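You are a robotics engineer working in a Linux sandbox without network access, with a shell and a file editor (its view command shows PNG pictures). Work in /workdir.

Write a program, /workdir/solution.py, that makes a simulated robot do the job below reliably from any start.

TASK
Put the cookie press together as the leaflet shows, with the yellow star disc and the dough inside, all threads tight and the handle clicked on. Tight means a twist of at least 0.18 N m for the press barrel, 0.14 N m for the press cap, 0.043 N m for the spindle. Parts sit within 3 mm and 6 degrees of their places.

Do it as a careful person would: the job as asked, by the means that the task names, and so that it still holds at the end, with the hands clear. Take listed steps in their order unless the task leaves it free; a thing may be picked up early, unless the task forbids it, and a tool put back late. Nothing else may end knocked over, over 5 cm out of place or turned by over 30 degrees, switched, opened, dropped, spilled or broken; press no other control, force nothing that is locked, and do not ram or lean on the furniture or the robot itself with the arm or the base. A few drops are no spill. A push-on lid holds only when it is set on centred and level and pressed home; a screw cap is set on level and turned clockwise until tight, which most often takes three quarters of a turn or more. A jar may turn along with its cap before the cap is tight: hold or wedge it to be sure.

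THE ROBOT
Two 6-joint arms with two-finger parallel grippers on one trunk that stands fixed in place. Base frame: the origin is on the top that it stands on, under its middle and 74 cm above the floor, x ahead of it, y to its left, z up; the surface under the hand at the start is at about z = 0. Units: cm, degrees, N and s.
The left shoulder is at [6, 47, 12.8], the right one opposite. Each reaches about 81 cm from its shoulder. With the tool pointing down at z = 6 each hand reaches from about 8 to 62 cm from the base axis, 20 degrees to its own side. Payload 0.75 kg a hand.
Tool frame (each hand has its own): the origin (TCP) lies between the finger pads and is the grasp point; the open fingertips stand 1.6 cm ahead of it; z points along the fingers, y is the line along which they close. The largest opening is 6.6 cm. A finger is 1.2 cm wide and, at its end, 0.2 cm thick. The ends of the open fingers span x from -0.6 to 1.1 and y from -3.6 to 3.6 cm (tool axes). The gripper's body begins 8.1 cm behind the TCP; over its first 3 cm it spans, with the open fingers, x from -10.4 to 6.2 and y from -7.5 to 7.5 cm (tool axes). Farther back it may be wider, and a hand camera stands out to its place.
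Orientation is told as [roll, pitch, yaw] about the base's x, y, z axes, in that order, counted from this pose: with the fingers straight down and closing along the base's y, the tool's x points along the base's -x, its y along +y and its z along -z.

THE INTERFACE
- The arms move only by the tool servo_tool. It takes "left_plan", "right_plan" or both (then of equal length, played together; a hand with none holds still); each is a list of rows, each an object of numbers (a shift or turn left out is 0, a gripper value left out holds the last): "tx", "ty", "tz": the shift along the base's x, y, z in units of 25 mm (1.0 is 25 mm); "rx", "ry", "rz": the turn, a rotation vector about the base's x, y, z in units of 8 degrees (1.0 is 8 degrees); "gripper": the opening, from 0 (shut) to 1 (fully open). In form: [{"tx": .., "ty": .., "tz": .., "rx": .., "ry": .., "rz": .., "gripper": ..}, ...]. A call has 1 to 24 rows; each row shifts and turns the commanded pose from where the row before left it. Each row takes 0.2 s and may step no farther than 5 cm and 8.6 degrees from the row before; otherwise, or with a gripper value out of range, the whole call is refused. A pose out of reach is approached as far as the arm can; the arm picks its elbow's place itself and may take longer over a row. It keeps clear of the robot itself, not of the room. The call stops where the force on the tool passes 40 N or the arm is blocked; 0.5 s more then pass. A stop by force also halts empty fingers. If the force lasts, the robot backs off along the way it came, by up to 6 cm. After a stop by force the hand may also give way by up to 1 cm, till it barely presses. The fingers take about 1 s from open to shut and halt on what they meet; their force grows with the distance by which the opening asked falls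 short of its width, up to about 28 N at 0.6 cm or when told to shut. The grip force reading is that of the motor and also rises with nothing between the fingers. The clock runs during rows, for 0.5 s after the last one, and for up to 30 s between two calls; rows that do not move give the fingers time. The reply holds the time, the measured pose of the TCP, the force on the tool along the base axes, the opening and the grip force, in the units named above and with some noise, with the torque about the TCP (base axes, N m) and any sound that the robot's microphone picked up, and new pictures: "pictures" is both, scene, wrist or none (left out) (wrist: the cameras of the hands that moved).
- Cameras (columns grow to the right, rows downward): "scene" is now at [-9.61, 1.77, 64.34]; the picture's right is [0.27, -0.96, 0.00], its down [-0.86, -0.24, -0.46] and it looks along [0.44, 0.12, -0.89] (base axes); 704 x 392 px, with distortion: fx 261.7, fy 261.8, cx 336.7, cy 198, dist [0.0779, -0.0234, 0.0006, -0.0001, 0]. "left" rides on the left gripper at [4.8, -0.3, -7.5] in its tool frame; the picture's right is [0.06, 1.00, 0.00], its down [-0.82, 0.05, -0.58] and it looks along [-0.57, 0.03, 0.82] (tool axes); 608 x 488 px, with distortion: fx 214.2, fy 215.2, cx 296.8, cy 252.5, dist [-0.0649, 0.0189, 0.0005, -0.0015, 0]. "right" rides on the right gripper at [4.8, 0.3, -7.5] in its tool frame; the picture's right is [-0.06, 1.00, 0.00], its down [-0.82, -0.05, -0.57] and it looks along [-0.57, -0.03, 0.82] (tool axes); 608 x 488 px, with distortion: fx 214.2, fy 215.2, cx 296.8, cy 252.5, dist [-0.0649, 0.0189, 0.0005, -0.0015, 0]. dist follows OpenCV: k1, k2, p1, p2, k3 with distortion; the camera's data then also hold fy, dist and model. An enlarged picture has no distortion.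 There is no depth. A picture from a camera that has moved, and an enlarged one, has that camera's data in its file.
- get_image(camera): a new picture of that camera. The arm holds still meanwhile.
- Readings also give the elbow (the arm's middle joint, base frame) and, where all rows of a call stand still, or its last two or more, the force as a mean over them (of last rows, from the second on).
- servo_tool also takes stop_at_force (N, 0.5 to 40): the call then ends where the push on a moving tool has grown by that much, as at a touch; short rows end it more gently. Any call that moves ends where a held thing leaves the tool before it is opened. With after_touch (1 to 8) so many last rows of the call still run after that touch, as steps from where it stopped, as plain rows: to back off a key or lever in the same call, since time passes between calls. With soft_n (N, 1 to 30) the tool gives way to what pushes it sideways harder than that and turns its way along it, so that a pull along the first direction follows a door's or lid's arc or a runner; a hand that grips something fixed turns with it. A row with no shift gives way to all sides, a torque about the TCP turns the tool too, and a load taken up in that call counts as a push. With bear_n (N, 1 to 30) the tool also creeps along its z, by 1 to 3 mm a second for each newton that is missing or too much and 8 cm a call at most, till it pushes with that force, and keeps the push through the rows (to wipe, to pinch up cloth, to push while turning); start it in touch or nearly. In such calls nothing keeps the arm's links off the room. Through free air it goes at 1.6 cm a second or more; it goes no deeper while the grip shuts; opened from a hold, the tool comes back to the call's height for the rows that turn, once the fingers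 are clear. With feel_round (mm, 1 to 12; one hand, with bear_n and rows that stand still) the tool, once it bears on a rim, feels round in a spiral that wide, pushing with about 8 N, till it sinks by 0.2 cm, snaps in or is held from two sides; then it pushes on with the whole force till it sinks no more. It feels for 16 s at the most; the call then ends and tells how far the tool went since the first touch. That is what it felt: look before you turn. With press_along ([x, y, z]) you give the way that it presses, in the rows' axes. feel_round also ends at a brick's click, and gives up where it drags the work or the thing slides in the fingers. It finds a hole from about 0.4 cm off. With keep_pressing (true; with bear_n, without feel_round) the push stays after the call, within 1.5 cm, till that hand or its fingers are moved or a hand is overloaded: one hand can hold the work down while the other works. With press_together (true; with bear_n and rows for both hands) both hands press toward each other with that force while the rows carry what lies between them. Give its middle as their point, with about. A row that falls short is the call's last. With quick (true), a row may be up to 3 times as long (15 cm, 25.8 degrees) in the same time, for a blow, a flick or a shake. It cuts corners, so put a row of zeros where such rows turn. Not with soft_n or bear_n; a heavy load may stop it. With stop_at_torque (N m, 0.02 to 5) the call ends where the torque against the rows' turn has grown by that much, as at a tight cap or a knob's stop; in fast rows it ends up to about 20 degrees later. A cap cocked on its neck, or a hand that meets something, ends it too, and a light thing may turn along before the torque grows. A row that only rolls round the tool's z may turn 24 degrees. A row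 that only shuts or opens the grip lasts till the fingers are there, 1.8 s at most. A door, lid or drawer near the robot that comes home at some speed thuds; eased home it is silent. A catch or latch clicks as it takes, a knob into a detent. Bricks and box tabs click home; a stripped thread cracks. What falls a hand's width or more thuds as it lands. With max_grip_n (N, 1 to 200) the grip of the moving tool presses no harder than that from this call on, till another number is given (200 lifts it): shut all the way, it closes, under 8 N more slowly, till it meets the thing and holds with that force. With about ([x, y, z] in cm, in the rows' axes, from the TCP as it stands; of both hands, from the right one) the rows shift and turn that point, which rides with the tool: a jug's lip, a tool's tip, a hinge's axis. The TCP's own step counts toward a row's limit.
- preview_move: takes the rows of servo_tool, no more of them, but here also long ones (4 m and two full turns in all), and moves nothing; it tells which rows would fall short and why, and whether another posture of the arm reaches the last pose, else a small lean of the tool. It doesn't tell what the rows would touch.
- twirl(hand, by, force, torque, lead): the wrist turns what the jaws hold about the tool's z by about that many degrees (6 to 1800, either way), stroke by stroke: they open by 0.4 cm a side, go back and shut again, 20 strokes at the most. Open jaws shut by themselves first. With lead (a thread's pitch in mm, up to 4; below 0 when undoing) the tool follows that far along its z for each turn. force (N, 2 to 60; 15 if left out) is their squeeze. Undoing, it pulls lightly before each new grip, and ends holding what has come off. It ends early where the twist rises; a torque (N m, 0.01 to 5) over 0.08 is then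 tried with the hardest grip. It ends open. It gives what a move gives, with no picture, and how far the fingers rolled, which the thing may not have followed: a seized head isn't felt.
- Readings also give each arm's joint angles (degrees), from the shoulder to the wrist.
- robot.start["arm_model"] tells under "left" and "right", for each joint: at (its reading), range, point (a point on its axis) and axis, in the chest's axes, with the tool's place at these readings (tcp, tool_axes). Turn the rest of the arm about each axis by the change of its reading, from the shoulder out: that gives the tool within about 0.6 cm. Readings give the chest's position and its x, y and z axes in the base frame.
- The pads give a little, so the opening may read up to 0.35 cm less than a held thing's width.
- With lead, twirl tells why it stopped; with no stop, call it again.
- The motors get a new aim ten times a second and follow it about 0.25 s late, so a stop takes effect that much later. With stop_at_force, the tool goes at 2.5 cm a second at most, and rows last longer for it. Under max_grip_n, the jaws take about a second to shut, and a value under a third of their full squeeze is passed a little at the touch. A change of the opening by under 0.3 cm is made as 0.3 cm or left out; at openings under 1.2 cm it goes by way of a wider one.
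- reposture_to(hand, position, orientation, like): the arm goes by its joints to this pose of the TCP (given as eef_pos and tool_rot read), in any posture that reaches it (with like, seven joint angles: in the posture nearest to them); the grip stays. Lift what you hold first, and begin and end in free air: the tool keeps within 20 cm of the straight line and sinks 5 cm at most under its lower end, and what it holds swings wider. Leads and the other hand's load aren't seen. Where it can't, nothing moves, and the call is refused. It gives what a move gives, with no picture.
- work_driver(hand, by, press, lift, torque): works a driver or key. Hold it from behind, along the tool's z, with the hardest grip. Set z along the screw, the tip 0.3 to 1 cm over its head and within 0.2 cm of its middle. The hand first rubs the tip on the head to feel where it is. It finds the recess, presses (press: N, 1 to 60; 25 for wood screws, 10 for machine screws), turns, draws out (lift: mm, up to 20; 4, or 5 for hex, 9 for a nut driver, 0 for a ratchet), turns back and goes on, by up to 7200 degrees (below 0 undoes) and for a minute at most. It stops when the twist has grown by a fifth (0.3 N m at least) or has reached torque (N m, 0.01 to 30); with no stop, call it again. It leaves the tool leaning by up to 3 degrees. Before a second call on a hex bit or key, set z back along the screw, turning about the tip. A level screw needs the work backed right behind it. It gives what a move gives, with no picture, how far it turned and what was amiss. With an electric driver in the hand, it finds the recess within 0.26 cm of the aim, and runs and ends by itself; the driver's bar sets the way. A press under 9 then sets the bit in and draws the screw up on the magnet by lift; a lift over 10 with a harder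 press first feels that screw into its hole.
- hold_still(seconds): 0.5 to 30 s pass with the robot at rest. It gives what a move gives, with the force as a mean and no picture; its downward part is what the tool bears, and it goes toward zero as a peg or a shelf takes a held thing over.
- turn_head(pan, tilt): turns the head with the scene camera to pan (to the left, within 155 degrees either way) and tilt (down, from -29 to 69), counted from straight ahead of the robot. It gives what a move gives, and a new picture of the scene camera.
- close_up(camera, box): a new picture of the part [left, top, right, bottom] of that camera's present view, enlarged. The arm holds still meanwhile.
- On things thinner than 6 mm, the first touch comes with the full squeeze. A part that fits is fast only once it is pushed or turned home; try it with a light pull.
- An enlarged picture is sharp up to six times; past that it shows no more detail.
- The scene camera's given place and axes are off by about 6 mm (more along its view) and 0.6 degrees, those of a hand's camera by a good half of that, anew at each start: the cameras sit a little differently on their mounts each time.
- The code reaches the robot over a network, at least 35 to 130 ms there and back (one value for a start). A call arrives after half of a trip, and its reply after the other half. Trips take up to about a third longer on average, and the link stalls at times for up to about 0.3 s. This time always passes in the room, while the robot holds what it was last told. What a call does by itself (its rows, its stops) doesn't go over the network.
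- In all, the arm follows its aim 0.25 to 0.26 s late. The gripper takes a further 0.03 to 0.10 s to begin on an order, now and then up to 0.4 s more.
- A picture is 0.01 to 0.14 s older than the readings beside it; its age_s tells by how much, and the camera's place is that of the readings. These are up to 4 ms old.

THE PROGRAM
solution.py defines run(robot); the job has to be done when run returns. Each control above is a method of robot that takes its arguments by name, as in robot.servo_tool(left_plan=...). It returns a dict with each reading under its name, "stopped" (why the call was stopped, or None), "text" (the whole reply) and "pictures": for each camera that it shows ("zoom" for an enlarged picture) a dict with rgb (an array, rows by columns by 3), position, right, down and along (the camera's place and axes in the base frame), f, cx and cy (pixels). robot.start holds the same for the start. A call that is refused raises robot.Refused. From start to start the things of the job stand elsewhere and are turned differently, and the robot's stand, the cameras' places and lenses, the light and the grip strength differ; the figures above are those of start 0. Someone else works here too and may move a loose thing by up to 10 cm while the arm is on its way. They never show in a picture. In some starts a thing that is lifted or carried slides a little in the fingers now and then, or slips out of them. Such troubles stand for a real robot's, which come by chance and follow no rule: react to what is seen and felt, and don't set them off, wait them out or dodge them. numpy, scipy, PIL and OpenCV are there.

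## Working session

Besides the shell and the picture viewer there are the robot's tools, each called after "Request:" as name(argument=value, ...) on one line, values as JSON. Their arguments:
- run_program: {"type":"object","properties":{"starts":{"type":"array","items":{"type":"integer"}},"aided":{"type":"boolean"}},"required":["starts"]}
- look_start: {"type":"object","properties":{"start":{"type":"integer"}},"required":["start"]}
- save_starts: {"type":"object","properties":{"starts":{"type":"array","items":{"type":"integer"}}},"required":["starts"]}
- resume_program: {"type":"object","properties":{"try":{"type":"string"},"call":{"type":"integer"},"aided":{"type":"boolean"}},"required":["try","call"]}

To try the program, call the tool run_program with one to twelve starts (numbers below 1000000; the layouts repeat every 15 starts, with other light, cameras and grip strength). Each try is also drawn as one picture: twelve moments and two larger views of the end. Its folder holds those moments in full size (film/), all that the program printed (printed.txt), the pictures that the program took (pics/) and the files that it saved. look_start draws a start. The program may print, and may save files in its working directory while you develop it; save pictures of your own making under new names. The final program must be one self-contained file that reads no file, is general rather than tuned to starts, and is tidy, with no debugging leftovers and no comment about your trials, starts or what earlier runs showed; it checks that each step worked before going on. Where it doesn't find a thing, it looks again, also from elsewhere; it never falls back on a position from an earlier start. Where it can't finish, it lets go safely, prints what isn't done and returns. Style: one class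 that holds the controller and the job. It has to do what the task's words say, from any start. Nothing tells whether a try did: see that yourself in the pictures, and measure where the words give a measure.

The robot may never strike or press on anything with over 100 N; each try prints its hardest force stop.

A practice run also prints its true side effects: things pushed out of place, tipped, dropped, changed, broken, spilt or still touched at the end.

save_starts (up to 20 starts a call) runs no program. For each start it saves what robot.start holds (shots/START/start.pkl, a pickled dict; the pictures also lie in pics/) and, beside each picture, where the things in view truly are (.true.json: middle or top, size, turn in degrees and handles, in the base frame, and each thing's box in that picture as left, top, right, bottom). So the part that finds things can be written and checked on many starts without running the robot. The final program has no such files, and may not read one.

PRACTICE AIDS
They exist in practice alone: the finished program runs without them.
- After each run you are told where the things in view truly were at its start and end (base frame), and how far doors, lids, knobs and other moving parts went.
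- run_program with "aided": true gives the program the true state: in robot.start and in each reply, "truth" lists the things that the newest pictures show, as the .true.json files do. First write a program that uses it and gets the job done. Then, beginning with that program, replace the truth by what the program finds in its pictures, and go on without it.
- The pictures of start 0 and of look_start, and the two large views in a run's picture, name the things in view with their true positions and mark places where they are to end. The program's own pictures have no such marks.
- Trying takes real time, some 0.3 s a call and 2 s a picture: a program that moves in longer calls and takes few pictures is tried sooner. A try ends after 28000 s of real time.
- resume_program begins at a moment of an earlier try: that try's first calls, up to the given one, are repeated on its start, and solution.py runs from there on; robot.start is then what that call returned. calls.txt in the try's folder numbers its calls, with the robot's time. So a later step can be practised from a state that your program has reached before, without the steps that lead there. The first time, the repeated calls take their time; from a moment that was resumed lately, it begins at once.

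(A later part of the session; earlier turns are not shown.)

```bash
cd /workdir && ls && wc -l src/*.py && cat mk.sh && cat src/a_base.py src/b_shapes.py
```

```text
dbg
dev
ih.sh
mk.sh
mkx.sh
pics
runs
shots
solution.py
src
start0
t.sh
  161 src/a_base.py
  162 src/b_shapes.py
  284 src/c_vision.py
  296 src/d_motion.py
  281 src/e_see.py
  545 src/f_job.py
 1729 total
#!/bin/bash
cd /workdir; cat src/*.py dev/harness.py dev/trace.py > solution.py; python3 -m pyflakes solution.py 2>/dev/null | head; python3 -c "import solution"
"""Put the cookie press together: foot ring, star disc, barrel, dough, piston, cap, spindle, handle.

Units are cm, degrees and N. A pose is a 4x4 matrix. Joints are counted the same way on both arms
(waist, shoulder, elbow, forearm roll, wrist pitch, wrist roll); a growing wrist roll is clockwise
seen from above when the fingers point down.
"""
from contextlib import suppress
from functools import cache
from itertools import pairwise, product
from types import SimpleNamespace as Record

import cv2
import numpy as np
from scipy.spatial.transform import Rotation

# ---------------------------------------------------------------- geometry

X, Y, Z = np.eye(3)
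DOWN = np.diag([-1.0, 1.0, -1.0])


def norm(v):
    return np.linalg.norm(v, axis=-1)


def unit(v):
    return v / (norm(v)[..., None] + 1e-12)


def turn(vector):
    return Rotation.from_rotvec(vector, degrees=True).as_matrix()


def turn_of(matrix):
    return Rotation.from_matrix(matrix).as_rotvec(degrees=True)


def pose(place=(0, 0, 0), axes=np.eye(3)):
    place, axes = np.asarray(place, float), np.asarray(axes)
    result = np.zeros(np.broadcast_shapes(place.shape[:-1], axes.shape[:-2]) + (4, 4))
    result[..., :3, :3], result[..., :3, 3], result[..., 3, 3] = axes, place, 1
    return result


def inverse(T):
    back = np.swapaxes(T[..., :3, :3], -1, -2)
    return pose(-(back @ T[..., :3, 3:])[..., 0], back)


def carry(T, points):
    """Points (..., n, 3) taken through the poses T."""
    return points @ np.swapaxes(T[..., :3, :3], -1, -2) + T[..., None, :3, 3]


def moved(T, step):
    """T shifted by step[:3] and turned about its own origin by step[3:]."""
    return pose(T[..., :3, 3] + step[..., :3], turn(step[..., 3:]) @ T[..., :3, :3])


def step_between(A, B):
    turned = turn_of(B[..., :3, :3] @ np.swapaxes(A[..., :3, :3], -1, -2))
    return np.concatenate([B[..., :3, 3] - A[..., :3, 3], turned], -1)


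def shifted(T, shift):
    return pose(T[..., :3, 3] + shift, T[..., :3, :3])


def about(axis, degrees):
    return turn(np.multiply.outer(degrees, axis).reshape(-1, 3)).reshape(np.shape(degrees) + (3, 3))


def swing(a, b):
    """The least turn that takes the direction a to b."""
    return Rotation.align_vectors(b, a)[0].as_matrix()


def tilt_of(T):
    """Angle between a pose's z and the vertical, 0 to 180."""
    return np.degrees(np.arccos(np.clip(T[..., 2, 2], -1, 1)))


# ---------------------------------------------------------------- the arms

HANDS = ("left", "right")
SHOULDER = {"left": np.array([6.0, 47.0, 12.8]), "right": np.array([6.0, -47.0, 12.8])}
UPPER_ARM, FOREARM, WRIST_TO_TCP, UPPER_ARM_KINK = 30.59, 30.0, 19.97, 11.22
JOINT_LOW = np.array([-170, -100, 33, -120, 16, -168])
JOINT_HIGH = np.array([170, 66, 172, 120, 122, 168])
JOINT_STIFFNESS = np.array([43, 265, 227, 10, 37, 10.4])      # N m / rad
JOINT_PLAY = np.array([0.3, 0.8, 1.0, 0.45, 0.35, 0.3])       # width of each joint's friction band
JOINT_SAG = np.array([0, -0.54, -0.45, 0, -0.1, 0])           # command minus reading, mid-band
JOINT_LIFT = np.array([0, 0.02, 0, 0, 0, 0])                  # how both grow with each cm of reach beyond 22
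FULL_OPENING, FINGER_TIP = 6.6, 1.6


def links(hand, q):
    """Elbow, wrist and the frames after each joint, for joint vectors (..., 6)."""
    q = np.asarray(q, float)
    frames = [about(Z, q[..., 0])]
    for joint, axis in zip(range(1, 6), (Y, Y, Z, Y, Z)):
        frames.append(frames[-1] @ about(axis, q[..., joint]))
    elbow = SHOULDER[hand] + UPPER_ARM * frames[1] @ about(Y, UPPER_ARM_KINK)[:, 2]
    return elbow, elbow + FOREARM * frames[2][..., 2], frames


def forward(hand, q):
    _, wrist, frames = links(hand, q)
    return pose(wrist + WRIST_TO_TCP * frames[5][..., 2], frames[5])


def solve(hand, T):
    """Joints for the tool poses T; the elbow comes out stretched where T is out of reach."""
    d = T[..., :3, 3] - WRIST_TO_TCP * T[..., :3, 2] - SHOULDER[hand]
    waist = np.degrees(np.arctan2(d[..., 1], d[..., 0]))
    cos = (norm(d) ** 2 - UPPER_ARM ** 2 - FOREARM ** 2) / (2 * UPPER_ARM * FOREARM)
    bend = np.arccos(np.clip(cos, -1, 1))
    upper = (np.arctan2(norm(d[..., :2]), d[..., 2])
             - np.arctan2(FOREARM * np.sin(bend), UPPER_ARM + FOREARM * np.cos(bend)))
    shoulder, elbow = np.degrees(upper) - UPPER_ARM_KINK, np.degrees(bend) + UPPER_ARM_KINK
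    M = np.swapaxes(about(Z, waist) @ about(Y, shoulder + elbow), -1, -2) @ T[..., :3, :3]
    wrist = np.degrees([np.arctan2(M[..., 1, 2], M[..., 0, 2]), np.arccos(np.clip(M[..., 2, 2], -1, 1)),
                        np.arctan2(M[..., 2, 1], -M[..., 2, 0])])
    return np.stack([waist, shoulder, elbow, *wrist], -1)


def jacobian(hand, q):
    """Shift (cm) and turn (degrees) of the tool for one degree of each joint."""
    elbow, wrist, frames = links(hand, q)
    tcp = wrist + WRIST_TO_TCP * frames[5][:, 2]
    axes = np.array([frame[:, k] for frame, k in zip(frames, (2, 1, 1, 2, 1, 2))])
    levers = tcp - np.array([SHOULDER[hand]] * 2 + [elbow] + [wrist] * 3)
    return np.vstack([np.radians(np.cross(axes, levers).T), axes.T])


def in_range(q):
    return ((q >= JOINT_LOW) & (q <= JOINT_HIGH)).all(-1)


def hand_balls(width):
    """Balls (x, y, z, radius) in the tool frame that cover the gripper at an opening."""
    balls = []
    for back in (0.25, 0.8, 1.5, 2.3, 3.2, 4.3, 5.6, 7.0, 8.5):
        radius = max(0.25, 0.1 + 0.205 * back)
        for x in {min(-0.6 + radius, 0.25), 0.25, max(1.1 - radius, 0.25)}:
            balls += [(x, side * (width / 2 + radius), FINGER_TIP - back, radius) for side in (-1, 1)]
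    balls += [(x, y, -10, 2.2) for x in (-1.5, 1.5) for y in (-5.4, -2.7, 0, 2.7, 5.4)]
    balls += [(4.4, y, -8.6, 2.4) for y in (-0.8, 0.8)]
    return np.array(balls + [(-4.5, 0, -11.8, 2.6), (-8.4, 0, -11.8, 2.6), (0, 0, -14, 4), (0, 0, -19, 3.6)])


def arm_balls(hand, q, width):
    """Middles (..., n, 3) and radii (n) of balls that cover hand and arm."""
    elbow, wrist, frames = links(hand, q)
    balls = hand_balls(width)
    share = np.linspace(0.15, 1, 7)[:, None]
    middles = [carry(pose(wrist + WRIST_TO_TCP * frames[5][..., 2], frames[5]), balls[:, :3]),
               wrist[..., None, :] + share * (elbow - wrist)[..., None, :],
               elbow[..., None, :] + share[:4] * (SHOULDER[hand] - elbow)[..., None, :]]
    return np.concatenate(middles, -2), np.concatenate([balls[:, 3], np.full(11, 3.8)])


# ---------------------------------------------------------------- the things

def tube(radius, bottom, top, bore=0.0, taper=0.0):
    return Record(round=True, outer=radius, inner=bore, bottom=bottom, top=top, taper=taper)


def slab(half_length, half_width, bottom, top, taper=0.0):
    return Record(round=False, outer=half_length, inner=half_width, bottom=bottom, top=top, taper=taper)


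def shape(solids, colour=None, rims=(), walls=(), lines=(), ridges=(), squash=1.0):
    """Solids, colour and the edges that show: circles (radius, z), flanks (radius, z, z), straight
    lines (two ends) and bright circles. The origin is the middle of the underside, z the axis.
    Squash narrows it along its y. Scale is the number of pixels to a cm at which it is sought."""
    height = max(s.top for s in solids)
    size = max(np.hypot(np.hypot(s.outer, 0 if s.round else s.inner), max(s.top - height / 2, height / 2 - s.bottom))
               for s in solids)
    return Record(solids=solids, colour=colour, rims=rims, walls=walls, lines=np.array(lines), ridges=ridges,
                  stretch=np.array([1, squash, 1]), height=height, size=size, middle=height / 2 * Z,
                  scale=12 if ridges else min(9, 80 / size))


def loop(corners):
    return list(zip(corners, corners[1:] + corners[:1]))


def disc(colour):
    return shape([tube(2.45, 0, 0.4)], colour, rims=[(2.45, 0), (2.45, 0.4)])


def dough(squash):
    return shape([tube(1.96, 0, 7.2)], "beige", rims=[(1.94, 0.05), (1.94, 7.15)], walls=[(2.0, 0.2, 7.0)], squash=squash)


# Ranges of log(red / green), log(green / blue) and log brightness, counted from the table's grey.
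COLOURS = {
    "red": [(0.7, 3), (-0.5, 0.6), (-2, 0.5)],
    "yellow": [(0.05, 0.5), (0.75, 3), (-1.5, 1)],
    "green": [(-2, -0.35), (0.25, 1.5), (-1.2, 0.5)],
    "blue": [(-1.2, -0.15), (-1.3, -0.3), (-1.2, 0.5)],
    "beige": [(0.08, 0.5), (0.25, 0.9), (-1.0, 1)],
    "white": [(-0.08, 0.16), (-0.06, 0.24), (0.1, 2)],
    "metal": [(-0.2, 0.15), (-0.2, 0.2), (-1.2, 2)],
}
WING = [(-3.5, 2.05), (3.5, 2.05), (4, 1.55), (4, 0.5), (3.5, 0), (-3.5, 0), (-4, 0.5), (-4, 1.55)]
ARM_BASE = [tube(11.8, 0, 2.2), tube(9.8, 2.2, 7.5), tube(5.5, 7.5, 12)]
SHAPES = {
    "ring": shape([tube(4.0, 0, 0.25, 1.82), tube(4.0, 0.25, 1.35, 1.82, 0.95), tube(2.95, 1.35, 2.7, 2.55)], "metal",
                  rims=[(4.0, 0.25), (2.97, 1.3), (2.95, 2.7), (2.67, 2.7), (1.82, 1.35)], walls=[(2.95, 1.3, 2.7)]),
    "disc": disc("yellow"),
    "barrel": shape([tube(2.5, 0, 10.5, 2.2)], "clear", walls=[(2.5, 1.2, 9.3)],
                    ridges=[(2.49, z) for z in (0.2, 0.5, 0.8, 9.6, 9.9, 10.2)]),
    "dough": dough(1),
    "gripped dough": dough(0.875),
    "piston": shape([tube(2.1, 0, 1.2), tube(0.9, 1.2, 2.7)], "white",
                    rims=[(2.08, 0.05), (2.08, 1.18), (0.9, 1.2), (0.87, 2.66)], walls=[(2.1, 0, 1.2), (0.9, 1.2, 2.7)]),
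    "cap": shape([tube(2.9, 0, 1.65, 0.8), tube(1.2, 1.65, 2.6, 0.8)], "red",
                 rims=[(2.92, 0.1), (2.83, 1.65), (1.2, 1.65), (1.2, 2.62), (0.8, 2.62)], walls=[(2.9, 0, 1.65)]),
    "spindle": shape([tube(0.6, 0, 6.8), tube(0.8, 6.8, 8.8), tube(0.4, 8.8, 10)], "metal",
                     rims=[(0.6, 0), (0.8, 6.9), (0.74, 8.78), (0.38, 9.93)],
                     walls=[(0.6, 0, 6.8), (0.8, 6.8, 8.8), (0.4, 8.8, 10)]),
    "handle": shape([tube(1.1, 0, 2.3), slab(3.8, 0.45, 0, 2.05)], "red", rims=[(1.1, 0), (1.0, 2.25)],
                    walls=[(1.1, 0, 2.1)], lines=[edge for y in (-0.45, 0.45) for edge in loop([(x, y, z) for x, z in WING])]
                    + [((x, -0.45, z), (x, 0.45, z)) for x, z in WING]),
    "green disc": disc("green"),
    "blue disc": disc("blue"),
    "block": shape([tube(3, 0, 0.75), tube(1.6, 0.75, 3.6, 0.83)], "beige",
                   rims=[(3, 0), (2.98, 0.75), (1.6, 0.75), (1.6, 3.6), (0.85, 3.6)], walls=[(1.6, 0.75, 3.6)]),
    "saucer": shape([tube(5.6, 0, 0.7)], "white", rims=[(5.6, 0.7)]),
    "board": shape([slab(11.5, 3.5, 0, 1.2)]),
    "leaflet": shape([slab(21, 15.3, 0, 26.5, 0.577)], "white",
                     lines=loop([(-21, -15.3, 0), (21, -15.3, 0), (21, 0, 26.5), (-21, 0, 26.5)])),
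    "mast foot": shape([tube(5.3, 0, 6)]),
    "mast": shape([tube(2.3, 0, 62)]),
    "left base": shape(ARM_BASE),
    "right base": shape(ARM_BASE),
}
ROBOT_BODY = {"mast foot": pose(), "mast": pose(2.5 * X, turn(-17 * Y)),
              "left base": pose(SHOULDER["left"] * [1, 1, 0]), "right base": pose(SHOULDER["right"] * [1, 1, 0])}
# Tilts about its x at which a thing may rest, each with the yaws at which to seek it.
HALF_TURN, FULL_TURN = range(0, 180, 12), range(0, 360, 12)
RESTS = {"leaflet": [(0, range(-130, -49, 8))], "barrel": [(0, [0]), (90, HALF_TURN)], "dough": [(0, [0]), (90, HALF_TURN)],
         "spindle": [(88, FULL_TURN)], "handle": [(0, HALF_TURN)]}
THREAD_PITCH = 0.3
POST_TOP, SAUCER_WELL, BLOCK_WELL = 2.2, 0.6, 0.8
TABLE_CORNERS = np.array([(-10, -44, 0), (-10, 42, 0), (44, 42, 5), (44, -48, 5)])
TABLE_CELLS = [np.array([x, y, 2.0]) for x in range(-8, 57, 8) for y in range(-52, 53, 8)]


def part(grip, width, opening, force, rim=0.0, entered=0.0, lands=0.0, seat=0.0, turns=0, push=0, tight=0.0):
    """How a part is taken and fitted: the TCP's height on it, its width there, the opening and squeeze for it;
    the heights of its underside at the rim, once it has entered, where it lands or is let go, and in its place;
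    for a thread the degrees that it needs, the push that keeps the foot from turning, and the twist asked."""
    return Record(**locals())


PARTS = {
    "ring": part(3.0, 5.76, 6.6, 20),
    "disc": part(1.15, 4.8, 6.0, 15, 3.1, 3.5, 3.2, 1.4),
    "barrel": part(9.5, 4.85, 6.6, 200, 2.7, 2.52, 2.35, 1.8, turns=720, push=18, tight=0.18),
    "dough": part(6.8, 3.5, 5.3, 5, 12.3, 8.5, 7.4, 1.8),
    "piston": part(3.05, 1.68, 3.0, 15, 12.3, 9.9, 9.25, 8.95),
    "cap": part(3.4, 2.2, 3.8, 200, 12.3, 12.08, 11.9, 11.3, turns=720, push=20, tight=0.14),
    "spindle": part(8.6, 1.48, 3.0, 200, 13.9, 13.7, 13.5, 12.6, turns=1080, push=7, tight=0.043),
    "handle": part(2.6, 2.1, 3.6, 200, 22.6, 22.05, 21.55, 21.45),
}


def distance(name, points):
    """Signed distance of points, given in a thing's own frame, from its surface."""
    x, y, z = np.moveaxis(points / SHAPES[name].stretch, -1, 0)
    radial, nearest = np.hypot(x, y), np.inf
    for s in SHAPES[name].solids:
        drawn_in, slant = s.taper * (np.clip(z, s.bottom, s.top) - s.bottom), np.hypot(1, s.taper)
        if s.round:
            side = np.maximum((radial - s.outer + drawn_in) / slant, s.inner - radial if s.inner else -np.inf)
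        else:
            side = np.maximum(np.abs(x) - s.outer, (np.abs(y) - s.inner + drawn_in) / slant)
        end = np.maximum(s.bottom - z, z - s.top)
        outside = np.hypot(np.maximum(side, 0), np.maximum(end, 0))
        nearest = np.minimum(nearest, outside + np.minimum(np.maximum(side, end), 0))
    return nearest


def circle(radius, z, count):
    angle = np.linspace(0, 2 * np.pi, count, endpoint=False)
    return np.stack([radius * np.cos(angle), radius * np.sin(angle), np.full(count, z)], -1)


@cache
def hull(name):
    """Points spread over the outside of a thing."""
    points = []
    for s in SHAPES[name].solids:
        for z in np.linspace(s.bottom, s.top, int((s.top - s.bottom) / 2.5) + 2):
            if s.round:
                points += list(circle(s.outer - s.taper * (z - s.bottom), z, 12))
            else:
                half = s.inner - s.taper * (z - s.bottom)
                points += [(x, y, z) for x in np.linspace(-s.outer, s.outer, 5) for y in (-half, half)]
    return np.array(points)


@cache
def flesh(name):
    """Points spread through the inside of a thing."""
    looks = SHAPES[name]
    points = looks.middle + np.random.default_rng(0).uniform(-1, 1, (20000, 3)) * looks.size
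    return points[distance(name, points) < -0.1][:50]


@cache
def resting(name):
    """The poses in which a thing may rest on the table, with its middle over the origin."""
    poses = []
    for tilt, yaws in RESTS.get(name, [(0, [0])]):
        for yaw in yaws:
            axes = turn(yaw * Z) @ turn(tilt * X)
            place = -axes @ SHAPES[name].middle
            poses.append(pose([*place[:2], -(hull(name) @ axes.T)[:, 2].min()], axes))
    return poses
```

```bash
cd /workdir && cat src/c_vision.py
```

```text
# ---------------------------------------------------------------- pictures

def outline(name, eye):
    """Points along a thing's edges as an eye in its frame sees them, their directions, and which are bright lines."""
    looks, points, ways = SHAPES[name], [], []
    spacing, eye = max(0.45, looks.size / 16), eye / looks.stretch
    for radius, z in [*looks.rims, *looks.ridges]:
        points.append(circle(radius, z, 10 + int(4 * radius / spacing)))
        ways.append(np.cross(Z, points[-1]))
    bright = np.concatenate([np.full(len(p), k >= len(looks.rims)) for k, p in enumerate(points)] + [[]])
    lines = list(looks.lines)
    for radius, bottom, top in looks.walls:
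        aside = np.degrees(np.arccos(min(radius / (norm(eye[:2]) + 1e-9), 1)))
        for angle in (aside, -aside) if aside else ():
            foot = turn(angle * Z) @ unit(eye * [1, 1, 0]) * radius
            lines.append((foot + bottom * Z, foot + top * Z))
    for a, b in lines:
        count = int(norm(b - a) / spacing) + 1
        points.append(a + np.outer((np.arange(count) + 0.5) / count, b - a))
        ways.append(np.tile(b - a, (count, 1)))
    points = np.vstack(points) * looks.stretch
    return points, unit(np.vstack(ways) * looks.stretch), np.r_[bright, np.zeros(len(points) - len(bright))] > 0


def shaded(points, eye, blockers):
    """Which points are hidden from the eye by blockers, a list of (name, pose)."""
    rays, hidden = unit(eye - points), np.zeros(len(points), bool)
    for name, T in blockers:
        looks = SHAPES[name]
        offset = T[:3, 3] + T[:3, :3] @ looks.middle - points
        along = (offset * rays).sum(1)
        half = np.sqrt(np.maximum(looks.size ** 2 - norm(offset) ** 2 + along ** 2, 0))
        near = ~hidden & (half > 0) & (along + half > 0.1)
        if looks.colour != "clear" and near.any():
            first, last = np.maximum(along - half, 0.1)[near], np.minimum(along + half, norm(eye - points))[near]
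            reach = first[:, None] + np.outer(last - first, np.linspace(0, 1, 36) ** 1.4)
            probes = points[near, None] + reach[..., None] * rays[near, None]
            hidden[near] = (distance(name, carry(inverse(T), probes)) < -0.04).any(1)
    return hidden


def camera_pose(picture):
    axes = np.array([picture["right"], picture["down"], picture["along"]], float).T
    return pose(picture["position"], Rotation.from_matrix(axes).as_matrix())


def pixels(picture, points):
    """Where points of the camera's frame appear in a picture."""
    x, y = np.moveaxis(np.clip(points[..., :2] / np.maximum(points[..., 2:], 1e-3), -3, 3), -1, 0)
    k1, k2, p1, p2, k3 = picture.get("dist", np.zeros(5))
    r2 = x * x + y * y
    swell = 1 + r2 * (k1 + r2 * (k2 + r2 * k3))
    swell = np.where(r2 < 3.5, swell, 2)
    u = x * swell + 2 * p1 * x * y + p2 * (r2 + 2 * x * x)
    v = y * swell + 2 * p2 * x * y + p1 * (r2 + 2 * y * y)
    return np.stack([picture["f"] * u + picture["cx"], picture.get("fy", picture["f"]) * v + picture["cy"]], -1)


def sample(image, places, border=cv2.BORDER_REPLICATE):
    return cv2.remap(image, places.astype(np.float32), None, cv2.INTER_LINEAR, borderMode=border)


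def blur(image, sigma):
    return cv2.GaussianBlur(image, (0, 0), sigma)


def view_of(camera, picture):
    """A picture with the table's grey, by which colours are judged, and the part that the black robot leaves free."""
    rgb = cv2.medianBlur(np.ascontiguousarray(picture["rgb"]), 5).astype(np.float32) + 1
    light, rows = rgb.mean(2), len(rgb)
    upper = rgb[:rows // 2, 100:-100] if camera in HANDS else rgb[rows // 4:3 * rows // 4, 200:-200]
    plain = upper[(upper.max(2) < 1.45 * upper.min(2)) & (upper.mean(2) > 0.55 * np.percentile(light, 80))]
    grey = np.median(plain, axis=0)
    dark = cv2.morphologyEx((rgb.max(2) < 0.5 * grey.max()).astype(np.uint8), cv2.MORPH_OPEN, np.ones((3, 3)))
    _, labels, stats, _ = cv2.connectedComponentsWithStats(dark)
    robot = dark * (stats[labels, cv2.CC_STAT_AREA] > 5000)
    free = cv2.erode(1 - robot, np.ones((7, 7)), borderType=cv2.BORDER_CONSTANT, borderValue=0)
    return Record(camera=camera, pictures=[picture | {"rgb": picture["rgb"].astype(np.float32) / grey}],
                  free=free.astype(np.float32))


def add_detail(view, zoom):
    """Add an enlarged picture to a view, brought to the same brightness and colour."""
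    whole, rgb = view.pictures[0], zoom["rgb"].astype(np.float32)
    v, u = np.mgrid[:rgb.shape[0]:4, :rgb.shape[1]:4]
    rays = np.dstack([(u - zoom["cx"]) / zoom["f"], (v - zoom["cy"]) / zoom["f"], np.ones(u.shape)])
    ratio = blur(sample(whole["rgb"], pixels(whole, rays)) + 0.01, 2) / blur(rgb[::4, ::4] + 1, 2)
    view.pictures.append(zoom | {"rgb": rgb * np.median(ratio, axis=(0, 1))})


def cut(view, middle, half, scale):
    """The view as a camera would show it that looks straight at middle: 2 * half cm wide, scale pixels to a cm."""
    depth, ahead = norm(middle), unit(middle)
    right = unit(np.cross(Y, ahead))
    axes, centre = np.stack([right, np.cross(ahead, right), ahead], 1), int(half * scale)
    u, v = np.meshgrid(*[np.arange(-centre, centre + 1) / scale] * 2)
    rays = np.stack([u, v, np.full_like(u, depth)], -1) @ axes.T
    for k, picture in enumerate(view.pictures):
        places, native = pixels(picture, rays), picture["f"] / middle[2]
        inside = ((places > 1) & (places < np.array(picture["rgb"].shape[1::-1]) - 2)).all(-1)
        if k == 0:
            image, free = np.ones_like(rays, np.float32), sample(view.free, places, cv2.BORDER_CONSTANT) > 0.9
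            sharpness = native
        if inside.any():
            softness = round(2 * native / scale) / 5
            if softness not in picture:
                picture[softness] = blur(picture["rgb"], softness) if softness > 0.5 else picture["rgb"]
            image[inside] = sample(picture[softness], places)[inside]
            sharpness = native if inside[centre, centre] else sharpness
    return Record(image=image, free=free, frame=pose(axes=axes), depth=depth, scale=scale, centre=centre,
                  sharpness=sharpness, cues={})


def spots(patch, points):
    """Where points of a patch's frame appear in it."""
    return patch.centre + patch.scale * patch.depth * points[..., :2] / points[..., 2:]


def drawn(patch, name, T, blockers):
    """The edges of a thing at T that nothing hides: points (patch frame), spots, normals, brightness flags."""
    points, ways, bright = outline(name, inverse(T)[:3, 3])
    points, ways = carry(T, points), ways @ T[:3, :3].T
    own = (points[:, 2] > 1) & ~shaded(points, np.zeros(3), [(name, T)])
    keep = own & ~shaded(points, np.zeros(3), blockers)
    at = spots(patch, points[keep])
    normals = unit(spots(patch, points[keep] + 0.01 * ways[keep]) - at)[:, ::-1] * [1, -1]
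    return Record(points=points[keep], at=at, normals=normals, bright=bright[keep], whole=own.sum() + 1e-9)


def cues(patch, colour):
    """For each pixel of a patch: how clearly an edge runs there, and how well it agrees with a colour.

    An edge is two planes that hold twice its angle. A clear thing shows by the fine stripes of its threads."""
    if colour not in patch.cues:
        image = np.log(patch.image + 0.25)
        if colour == "clear":
            light = blur(image.mean(2), 0.6)
            peaks, dips = (blur(np.minimum(cv2.morphologyEx(light, kind, np.ones((3, 3))), 0.04), 2)
                           for kind in (cv2.MORPH_TOPHAT, cv2.MORPH_BLACKHAT))
            stripes = np.maximum(0.7 * np.minimum(peaks, dips) + 0.5 * peaks - 0.0025, 0)
            edge, agrees = None, stripes / np.hypot(stripes, 0.007) * patch.free
        else:
            image = blur(image, 0.9)
            gx, gy = cv2.Sobel(image, -1, 1, 0) / 8, cv2.Sobel(image, -1, 0, 1) / 8
            xx, yy, xy = (gx * gx).mean(2), (gy * gy).mean(2), (gx * gy).mean(2)
            edge = np.dstack([xx - yy, 2 * xy]) * (patch.free / (xx + yy + 0.012 ** 2))[..., None]
            red, green, blue = np.moveaxis(np.log(blur(patch.image, 0.9) + 0.03), -1, 0)
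            agrees = patch.free * 1.0
            for value, (low, high) in zip((red - green, green - blue, (red + green + blue) / 3), COLOURS[colour]):
                agrees *= np.clip(1 - np.maximum(low - value, value - high) / 0.08, 0, 1)
        patch.cues[colour] = edge, agrees
    return patch.cues[colour]


def scores(patch, name, T, blockers, shifts):
    """How well a thing at T explains a patch, for each whole-pixel shift of its image, and how much of it shows."""
    def under(image, at):
        places = np.add.outer(shifts @ [1, len(image)], np.rint(at).astype(int) @ [1, len(image)])
        return image.reshape(-1, *image.shape[2:]).take(places, 0, mode="clip")

    edge, agrees = cues(patch, SHAPES[name].colour)
    edges = drawn(patch, name, T, blockers)
    free = under(patch.free, edges.at)
    seen, (nx, ny) = free.sum(1), edges.normals.T
    if SHAPES[name].colour == "clear":
        along = under(agrees, edges.at[edges.bright]).sum(1)
        return along / (free[:, edges.bright].sum(1) + 0.15 * edges.whole), seen / edges.whole
    along = np.tensordot(under(edge, edges.at), np.stack([nx * nx - ny * ny, 2 * nx * ny], -1))
    body = carry(T, flesh(name))
    body = spots(patch, body[~shaded(body, np.zeros(3), blockers)])
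    coloured = (under(agrees, body).sum(1) + 0.5) / (under(patch.free, body).sum(1) + 1)
    return along / (seen + 0.15 * edges.whole) * np.minimum(coloured / 0.7, 1), seen / edges.whole


def square(reach, pace=1):
    span = np.arange(-int(reach), int(reach) + 1, pace)
    return np.stack(np.meshgrid(span, span), -1).reshape(-1, 2)


def sensitivity(patch, edges, middle):
    """How far each edge point moves along its normal for a shift, and a turn about middle."""
    depth = edges.points[:, 2:]
    push = np.hstack([edges.normals, -(edges.normals * edges.points[:, :2]).sum(1, keepdims=True) / depth])
    push *= patch.depth / depth
    return np.hstack([push, np.radians(np.cross(edges.points - middle, push))])


def locate(patch, name, T, blockers, prior):
    """The step within the prior that suits a patch best: any shift across it, with the likeliest distortion."""
    middle = patch.depth * Z
    lateral = np.linalg.inv(prior[:2, :2] + 0.07 ** 2 * np.eye(2))
    shifts = square(3.6 * patch.scale / np.sqrt(np.linalg.eigvalsh(lateral)[0]))
    surprise = ((shifts @ lateral) * shifts).sum(1) / patch.scale ** 2
    shifts, surprise = shifts[surprise < 13], surprise[surprise < 13]
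    follows = prior[:, :2] @ lateral
    sizes, axes = np.linalg.eigh(prior - follows @ prior[:2])
    root = axes * np.sqrt(np.maximum(sizes, 0))
    effect = sensitivity(patch, drawn(patch, name, T, []), middle) @ root
    sizes, axes = np.linalg.eigh(effect.T @ effect / len(effect))
    pace = 1.1 / patch.scale / np.sqrt(sizes[-1])
    best = -1, None
    for amount in pace * np.arange(-min(int(2.6 / pace), 12), min(int(2.6 / pace), 12) + 1):
        step = amount * root @ axes[:, -1]
        score = scores(patch, name, moved_about(T, step, middle), blockers, shifts)[0] - 0.004 * (surprise + amount ** 2)
        if score.max() > best[0]:
            best = score.max(), step + follows @ shifts[score.argmax()] / patch.scale
    return best[1]


def lever(arm):
    """Takes a shift and turn of a frame to those of a point that lies arm away from its origin."""
    return np.block([[np.eye(3), np.radians(np.cross(np.eye(3), arm).T)], [np.zeros((3, 3)), np.eye(3)]])


def moved_about(T, step, point):
    return moved(T, np.r_[step[:3] + (turn(step[3:]) - np.eye(3)) @ (T[:3, 3] - point), step[3:]])


def snap(patch, edges, reach):
    """For each edge point: how far (cm) along its normal the nearest clear edge lies, and a weight."""
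    offsets = np.arange(-np.ceil(reach * patch.scale) - 3, np.ceil(reach * patch.scale) + 3.1)
    places = edges.at[:, None] + offsets[:, None] * edges.normals[:, None]
    aside = edges.normals[:, None, ::-1] * [1, -1] * 0.12 * patch.scale
    profile = sum(sample(patch.image, places + k * aside) for k in (-1, 0, 1)) / 3
    light = profile.mean(2)
    step = norm(profile[:, 3:-1] - profile[:, 1:-3]) / np.sqrt(3)
    ridge = light[:, 2:-2] - np.maximum(light[:, 4:], light[:, :-4]) * 0.5 - 0.25 * (light[:, 4:] + light[:, :-4])
    strength, offsets = np.where(edges.bright[:, None], ridge * 1.5, step), offsets[3:-3]
    before, here, after = strength[:, :-2], strength[:, 1:-1], strength[:, 2:]
    worth = (here >= before) * (here >= after) * np.clip(here, 0, 0.12) * np.exp(-1.4 * (offsets / patch.scale / reach) ** 2)
    best = np.arange(len(worth)), worth.argmax(1)
    between = 0.5 * (before - after)[best] / np.minimum((before - 2 * here + after)[best], -1e-6)
    free = sample(patch.free.astype(np.float32), edges.at[None])[0] > 0.9
    weight = free * (worth[best] > 0.004) * np.clip(here[best] / 0.06, 0, 1)
    return (offsets[best[1]] + np.clip(between, -1, 1)) / patch.scale, weight, free


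def fit(patch, name, T, blockers, prior, step):
    """Refine the step (shift and turn about its middle) that lays a thing's edges on a patch's.

    Returns the step, the information matrix and vector of the measurement, and the share of edges that fit."""
    middle = carry(T, SHAPES[name].middle[None])[0]
    noise = 0.02 + 0.35 / patch.sharpness
    for reach in 2 * noise + np.array([0.22, 0.14, 0.08, 0.04, 0.03, 0.03]) * 20 / patch.scale:
        edges = drawn(patch, name, moved_about(T, step, middle), blockers)
        if len(edges.at) < 8:
            return step, np.zeros((6, 6)), np.zeros(6), 0
        miss, weight, free = snap(patch, edges, reach)
        J = sensitivity(patch, edges, middle + step[:3])
        target = miss + J @ step
        for _ in range(3):
            left = (target - J @ step) / max(noise, 0.3 * reach)
            weights = weight / (1 + left ** 2) / (2 * noise) ** 2
            information, pull = J.T @ (J * weights[:, None]), J.T @ (target * weights)
            step = prior @ np.linalg.solve(information @ prior + np.eye(6), pull)
    close = np.abs(target - J @ step) < 1.5 * noise
    return step, information, pull, (close * np.minimum(2 * weight, 1)).sum() / max(free.sum(), 8)


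def lip(view, T, z, way):
    """How far the clear barrel at T (camera frame) seems to reach beyond its last thread ring at z, one way along
    its axis: the mean over its near and its far wall."""
    patch = cut(view, carry(T, z * Z[None])[0], 4, 70)
    along, slips, bands = np.arange(-1.5, 1.3, 0.01), np.arange(-0.4, 0.4, 0.005), np.arange(20)
    comb = sum(weight * np.exp(-200 * (along[:, None] - slips + THREAD_PITCH * (k - 1) / 2) ** 2)
               for k, weight in enumerate((-3, 4, -3, 4, -3, 4, -3)))
    reaches = []
    for middle, half in ((0, 50), (180, 65)):
        arc = about(Z, middle + np.linspace(-half, half, 6 * len(bands))) @ unit(inverse(T)[:3, 3] * [1, 1, 0]) * 2.49
        wall = carry(inverse(patch.frame) @ T, arc[:, None] + np.outer(z + way * along, Z))
        strips = sample(patch.image, spots(patch, wall)).reshape(len(bands), 6, -1, 3).mean((1, 3))
        rings = strips @ comb
        slip = slips[np.where(np.abs(slips - slips[np.median(rings, 0).argmax()]) < 0.13, rings, -np.inf).argmax(1)]
        smooth = slip
        for _ in range(3):
            smooth = np.polyval(np.polyfit(bands, slip, 2, w=1 / (1 + ((smooth - slip) / 0.02) ** 2)), bands)
        beyond = np.arange(0.11, 0.48, 0.01)
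        profiles = np.array([np.interp(beyond + shift, along, strip) for shift, strip in zip(smooth, strips)])
        steps = np.median(profiles[:, 4:] - profiles[:, :-4], 0) ** 2
        steps[0] += 0.001 * (middle == 0)
        reaches.append(np.average(beyond[2:-2], weights=steps))
    return np.average(reaches, weights=(1, 2))
```

```bash
cd /workdir && cat src/d_motion.py
```

```text
# ---------------------------------------------------------------- the job

Setback = RuntimeError
STEPS = ("disc", "barrel", "dough", "piston", "cap", "spindle", "handle")
OTHER = {"left": "right", "right": "left"}
SEARCH_ORDER = ("leaflet", "green disc", "blue disc", "disc", "saucer", "cap", "handle", "ring", "block", "spindle",
                "piston", "dough", "barrel")
LOOKOUTS = [(30, 24, -140), (16, 20, -50), (18, 6, 40), (5, 24, 140)]      # x, y toward the hand's side, wrist roll
WORK_HEIGHTS = {"left": 20.6, "right": 26.7}                                # of the TCP with the dough and the handle
SEATED = [0.05, 0.05, 0.12, 0.7, 0.7, 3]                                    # how closely a part sits in the press
ATTEMPTS = 8
CAMERAS = {"left": "left camera", "right": "right camera", "scene": "scene camera"}


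def row(step):
    return dict(zip(("tx", "ty", "tz", "rx", "ry", "rz"), (step / [2.5, 2.5, 2.5, 8, 8, 8]).tolist()))


def steps_along(hand, path):
    poses = forward(hand, path)
    return step_between(poses[:-1], poses[1:])


class CookiePress:
    """Controller of both arms, the estimate of what lies where, and the steps of the leaflet."""

    def __init__(self, robot):
        self.robot, self.last = robot, robot.start
        self.random = np.random.default_rng(0)
        self.arms = {hand: Record(command=self.reading(hand), sag=JOINT_SAG, adrift=True, offsets=np.zeros(6),
                                  seen_at=self.reading(hand)) for hand in HANDS}
        self.frames, self.site, self.pan, self.barrel_ends_known = {}, None, None, False
        self.parts, self.fitted, self.setbacks = dict(PARTS), [], 0
        self.turned, self.twists, self.clicked, self.fast = 0, [], False, False      # how far the present part has got
        self.slots = {name: slice(6 * k, 6 * k + 6) for k, name in enumerate([*HANDS, *CAMERAS.values(), *SHAPES])}
        self.covariance = np.zeros((6 * len(self.slots),) * 2)
        for hand in HANDS:
            self.doubt(hand, [1.0, 0.6, 0.9, 2.7, 1.7, 3.0])
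            mount = inverse(self.tool(hand)) @ camera_pose(robot.start["pictures"][hand])
            self.put(CAMERAS[hand], mount, [0.3] * 3 + [0.35] * 3, hand)

    # ---- readings

    def call(self, control, **arguments):
        try:
            reply = getattr(self.robot, control)(**arguments)
        except self.robot.Refused as refusal:
            raise Setback(f"{control} was refused: {refusal}") from None
        if "left_eef_pos" in reply:
            self.last = reply
        self.clicked |= any(line.startswith("heard") and ("snap" in line or "click" in line) for line in reply["text"].split("\n"))
        return reply

    def reading(self, hand):
        """The joints as the motors read them."""
        axes = Rotation.from_euler("xyz", self.last[hand + "_tool_rot"], degrees=True).as_matrix() @ DOWN
        return solve(hand, pose(self.last[hand + "_eef_pos"], axes))

    def joints(self, hand):
        return self.reading(hand) + self.arms[hand].offsets

    def tool(self, hand):
        return forward(hand, self.joints(hand))

    def width(self, hand):
        return self.last[hand + "_gripper_width"]

    def held(self, hand):
        return next((name for name in PARTS if name in self.frames and self.frames[name].parent == hand), None)

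    def push(self, hand):
        return self.last[hand + "_contact_force"][2]

    def twist(self, hand):
        """The torque with which the hand turns clockwise: the mean of the reading and of what the wrist's lag tells."""
        lag = np.radians(self.arms[hand].command[5] - self.reading(hand)[5])
        return (JOINT_STIFFNESS[5] * lag - self.tool(hand)[:3, 2] @ self.last[hand + "_wrist_torque"]) / 2

    # ---- moving a soft arm

    def servo(self, hand, rows, **options):
        arm = self.arms[hand]
        for first in range(0, len(rows), 24):
            reply = self.call("servo_tool", **{hand + "_plan": rows[first:first + 24]}, **options)
            if reply["stopped"] or "out of reach" in reply["text"]:
                arm.command, arm.adrift = self.reading(hand), True
                raise Setback(reply["stopped"] or f"the {hand} hand fell short")

    def lead(self, hand, q, way=0):
        """How far the command has to lie ahead of joints q to move each one way (1 or -1), or to leave it at ease (0)."""
        reach = norm((links(hand, q)[1] - SHOULDER[hand])[..., :2])[..., None]
        return self.arms[hand].sag + 0.4 * way * JOINT_PLAY + (way - 1) * (reach - 22) * JOINT_LIFT

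    def anchor(self, hand):
        """Give the arm a fresh command where it stands, so that the command is known exactly."""
        arm = self.arms[hand]
        arm.sag = JOINT_SAG
        T = forward(hand, self.reading(hand) + self.lead(hand, self.reading(hand)))
        place = T[:3, 3].round(2)
        angles = Rotation.from_matrix(T[:3, :3] @ DOWN).as_euler("xyz", degrees=True).round(1)
        self.call("reposture_to", hand=hand, position=place.tolist(), orientation=angles.tolist(),
                  like=list(self.last[hand + "_joint angles"]))
        arm.command = solve(hand, pose(place, Rotation.from_euler("xyz", angles, degrees=True).as_matrix() @ DOWN))
        arm.adrift = False

    def drive(self, hand, commands, rest=0):
        """Send joint commands, one row each where the row limits allow."""
        arm = self.arms[hand]
        rows = []
        for step in steps_along(hand, np.vstack([arm.command, commands])):
            count = int(max(norm(step[:3]) / 4.8, norm(step[3:]) / 8.5)) + 1
            rows += [row(step / count)] * count
        arm.command = np.array(commands[-1])
        self.servo(hand, rows + [{}] * rest)

    def learn_sag(self, hand, before, way):
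        """Update the middle of each joint's friction band after it was driven one way."""
        arm, now = self.arms[hand], self.reading(hand)
        followed = ((now - before) * way > 0.04) | (np.abs(now - before) > 1)
        arm.sag = arm.sag + np.abs(way) * (arm.command - now - self.lead(hand, now, way)) + 0.15 * way * JOINT_PLAY * ~followed

    def follow(self, hand, path):
        """Lead the joints along a path, commanding ahead of each by its friction."""
        arm = self.arms[hand]
        before = q = self.reading(hand)
        lead, way, commands = arm.command - q, np.zeros(6), []
        for target in path - arm.offsets:
            moves = np.abs(target - q) > 0.1
            way, q = np.where(moves, np.sign(target - q), way), np.where(moves, target, q)
            lead = np.where(way != 0, self.lead(hand, q, way), lead)
            commands.append(q + lead)
        self.drive(hand, commands, rest=1)
        self.learn_sag(hand, before, way)

    def line(self, hand, A, B, pace):
        """Joints along the straight line between two tool poses, pace cm to a row."""
        step = step_between(A, B)
        count = int(max(norm(step[:3]) / pace, norm(step[3:]) / 7)) + 1
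        return solve(hand, moved(A, np.outer(np.arange(1, count + 1) / count, step)))

    def slide(self, hand, T, pace=1.5):
        path = self.line(hand, self.tool(hand), T, pace)
        if np.abs(np.diff(np.vstack([self.joints(hand), path]), axis=0)).max() > 40:
            raise Setback(f"no straight way for the {hand} hand")
        self.follow(hand, path)

    def miss(self, hand, T):
        """The step to T, and the Jacobian, both for the point that leads: the fingertips or the held thing's foot."""
        tool, name = self.tool(hand), self.held(hand)
        lead = lever(tool[:3, :3] @ (self.frames[name].pose[:3, 3] if name else Z))
        return lead @ step_between(tool, T), lead @ jacobian(hand, self.joints(hand))

    def nudge(self, hand, T):
        """One small move toward T by those joints whose friction would spoil less than they gain; False if none."""
        arm, before = self.arms[hand], self.reading(hand)
        weights = np.array([1, 1, 0.5, 0.07, 0.07, 0.02])
        miss, J = self.miss(hand, T)
        miss, J = miss * weights, J * weights[:, None]
        free = np.array(list(product((False, True), repeat=6)))
        changes = np.linalg.pinv(J * free[:, None]) @ miss * free
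        commands = np.where(free, before + changes + self.lead(hand, before, np.sign(changes)), arm.command)
        spoilt = free * norm(J.T) * (0.02 + 0.03 * np.abs(changes) + 0.2 * np.abs(commands - changes - arm.command))
        best = np.argmin(norm(changes @ J.T - miss) ** 2 + norm(spoilt) ** 2)
        if best:
            self.drive(hand, [commands[best]])
            self.learn_sag(hand, before, np.sign(changes[best]))
        return best > 0

    def creep(self, hand, T, pace=0.5, within=0.05):
        """Go straight to T in short steps, each corrected by the readings; False if the hand comes down on something."""
        arm, start = self.arms[hand], self.tool(hand)
        step = step_between(start, T)
        count = int(norm(step[:3]) / pace) + 1
        free = [(max(self.push(hand), 3), arm.sag)]        # push and sag for as long as the hand kept up
        for k in range(1, count + 6):
            if k >= count and norm(self.miss(hand, T)[0] * [1, 1, 0.4, 0.05, 0.05, 0]) < within:
                break
            aim = moved(start, step * min(k / count, 1))
            if not self.nudge(hand, aim) and k >= count:
                break
            if self.tool(hand)[2, 3] < aim[2, 3] + 0.12 or step[2] > -0.3:
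                free.append((self.push(hand), arm.sag))
            elif self.push(hand) > max(np.median([push for push, _ in free]), 2) + 8:
                arm.sag = free[max(len(free) - 2, 0)][1]
                return False
        arm.sag = free[-1][1]
        return True

    def bear(self, hand, force):
        """Push straight down with this force from where the hand is, by the give of its joints."""
        arm, q = self.arms[hand], self.reading(hand)
        torques = np.degrees(jacobian(hand, q)[2]) / 100 * -force
        give = 0.8 * np.degrees(torques / JOINT_STIFFNESS)          # the push unloads the gears, so their friction falls
        goal = np.r_[(q + give + self.lead(hand, q, np.clip(give / 0.3, -1, 1)))[:5], arm.command[5]]
        self.drive(hand, np.linspace(arm.command, goal, int(np.abs(goal - arm.command).max() / 0.7) + 2)[1:], rest=2)

    def roll(self, hand, degrees, pitch=0.0):
        """Turn the wrist, clockwise if positive, and sink by pitch for each turn."""
        arm = self.arms[hand]
        change = np.linalg.solve(jacobian(hand, self.joints(hand)), np.r_[-pitch * degrees / 360 * Z, 0, 0, 0])
        change[5] += degrees
        self.drive(hand, np.linspace(arm.command, arm.command + change, int(abs(degrees) / 8.3) + 2)[1:])

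    def set_fingers(self, hand, width, force=200):
        self.servo(hand, [{"gripper": min(width / FULL_OPENING, 1)}, {}], max_grip_n=force)

    # ---- keeping clear

    def clearance(self, hand, q, width, load=(), touched=()):
        """Least gap between the arm, at joints q (n, 6), and the room.

        load: what it holds, as (name, pose in the tool); touched: what the fingers and the load may touch."""
        middles, radii = arm_balls(hand, q, width)
        radii = radii + 0.7 * (radii > 2)
        for name, T in load:
            points = carry(forward(hand, q), carry(T, hull(name)))
            middles, radii = np.concatenate([middles, points], -2), np.append(radii, np.zeros(points.shape[-2]))
        gaps = {name: distance(name, carry(inverse(T), middles)) for name, T in (ROBOT_BODY | self.things(hand)).items()}
        gaps["table"] = middles[..., 2]
        return np.min([(gap - radii)[..., (radii > 2) | (name not in touched)].min(-1) for name, gap in gaps.items()], 0)

    def load(self, hand):
        back = inverse(self.tool(hand))
        return [(name, back @ T) for name, T in self.things().items() if self.rides_on(name, hand)]

    def spread(self, hand, corners, pace):
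        """Joint vectors along straight joint-space legs, close enough together for one row each."""
        path = [corners[0]]
        for a, b in zip(corners, corners[1:]):
            steps = steps_along(hand, np.linspace(a, b, 9))
            count = int(8 * max(norm(steps[:, :3]).max() / pace, norm(steps[:, 3:]).max() / 7.5) + 0.95)
            path += list(np.linspace(a, b, count + 1)[1:])

    def detours(self, hand, start, goal):
        """Lists of corners between two joint vectors, the low and direct ones first."""
        yield []
        ends = forward(hand, np.array([start, goal]))
        inward = unit((SHOULDER[hand] - ends[:, :3, 3]) * [1, 1, 0])
        for level in np.arange(ends[:, 2, 3].min(), 38, 2.5):
            rise = np.outer(np.maximum(level - ends[:, 2, 3], 0), Z)
            for pull in (0, 5, 12):
                yield list(solve(hand, shifted(ends, rise + pull * inward)))
        for _ in range(300):
            shifts = self.random.normal(size=(2, 3)) * 7 + np.outer(self.random.uniform(0, 22, 2), Z)
            vias = solve(hand, shifted(ends, shifts))
            vias[:, 5] = self.random.permutation([start[5], goal[5], start[5], goal[5], *vias[:, 5]])[:2]
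            yield list(vias)

    def allowed(self, hand, path, onward):
        """Whether the robot would follow a path that begins where the hand is without meeting itself."""
        arm = self.arms[hand]
        picks = np.unique(np.linspace(0, len(path) - 1, 24 - len(onward)).round().astype(int))
        q = np.vstack([path[picks], *onward]) - arm.offsets
        rows = [row(step) for step in steps_along(hand, np.vstack([arm.command, q + self.lead(hand, q)]))]
        return "fall short" not in self.call("preview_move", **{hand + "_plan": rows})["text"]

    def route(self, hand, goal, margin=1.2, onward=()):
        """A path to the joints goal that keeps the hand and what it holds clear of everything, or None.

        onward: joints that the robot has to allow after it."""
        if self.arms[hand].adrift:
            self.anchor(hand)
        start, width, load = self.joints(hand), self.width(hand), self.load(hand)
        ends = np.array([start, goal])
        end_gaps, refusals = self.clearance(hand, ends, width, load), 0
        for corners in self.detours(hand, start, goal):
            if corners and not in_range(np.array(corners)).all():
                continue
            path = self.spread(hand, [start, *corners, goal], 2 if load else 2.8)
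            from_ends = np.abs(path - ends[:, None]).max(-1)
            wanted = np.minimum(margin + 0.4 * refusals, (end_gaps[:, None] - 0.15 + 0.05 * from_ends).min(0))
            if (self.clearance(hand, path, width, load) > wanted).all():
                if self.allowed(hand, path, onward):
                    return path
                refusals += 1
                if refusals == (2 if len(onward) else 5):
                    break
        return None

    def travel(self, hand, goal, margin=1.2):
        path = self.route(hand, goal, margin)
        if path is None:
            raise Setback(f"no free way for the {hand} hand")
        self.follow(hand, path)

    def parked(self, hand):
        return solve(hand, pose(SHOULDER[hand] * [1, 1, 0] + [15, 0, 29], DOWN))

    def fold_away(self, hand):
        """Draw the hand in, higher than anything on the table, and swing it to its own side."""
        self.anchor(hand)
        start, goal = self.joints(hand), self.parked(hand)
        self.follow(hand, self.spread(hand, [start, np.r_[start[0], goal[1:5], start[5]], goal], 3))
```

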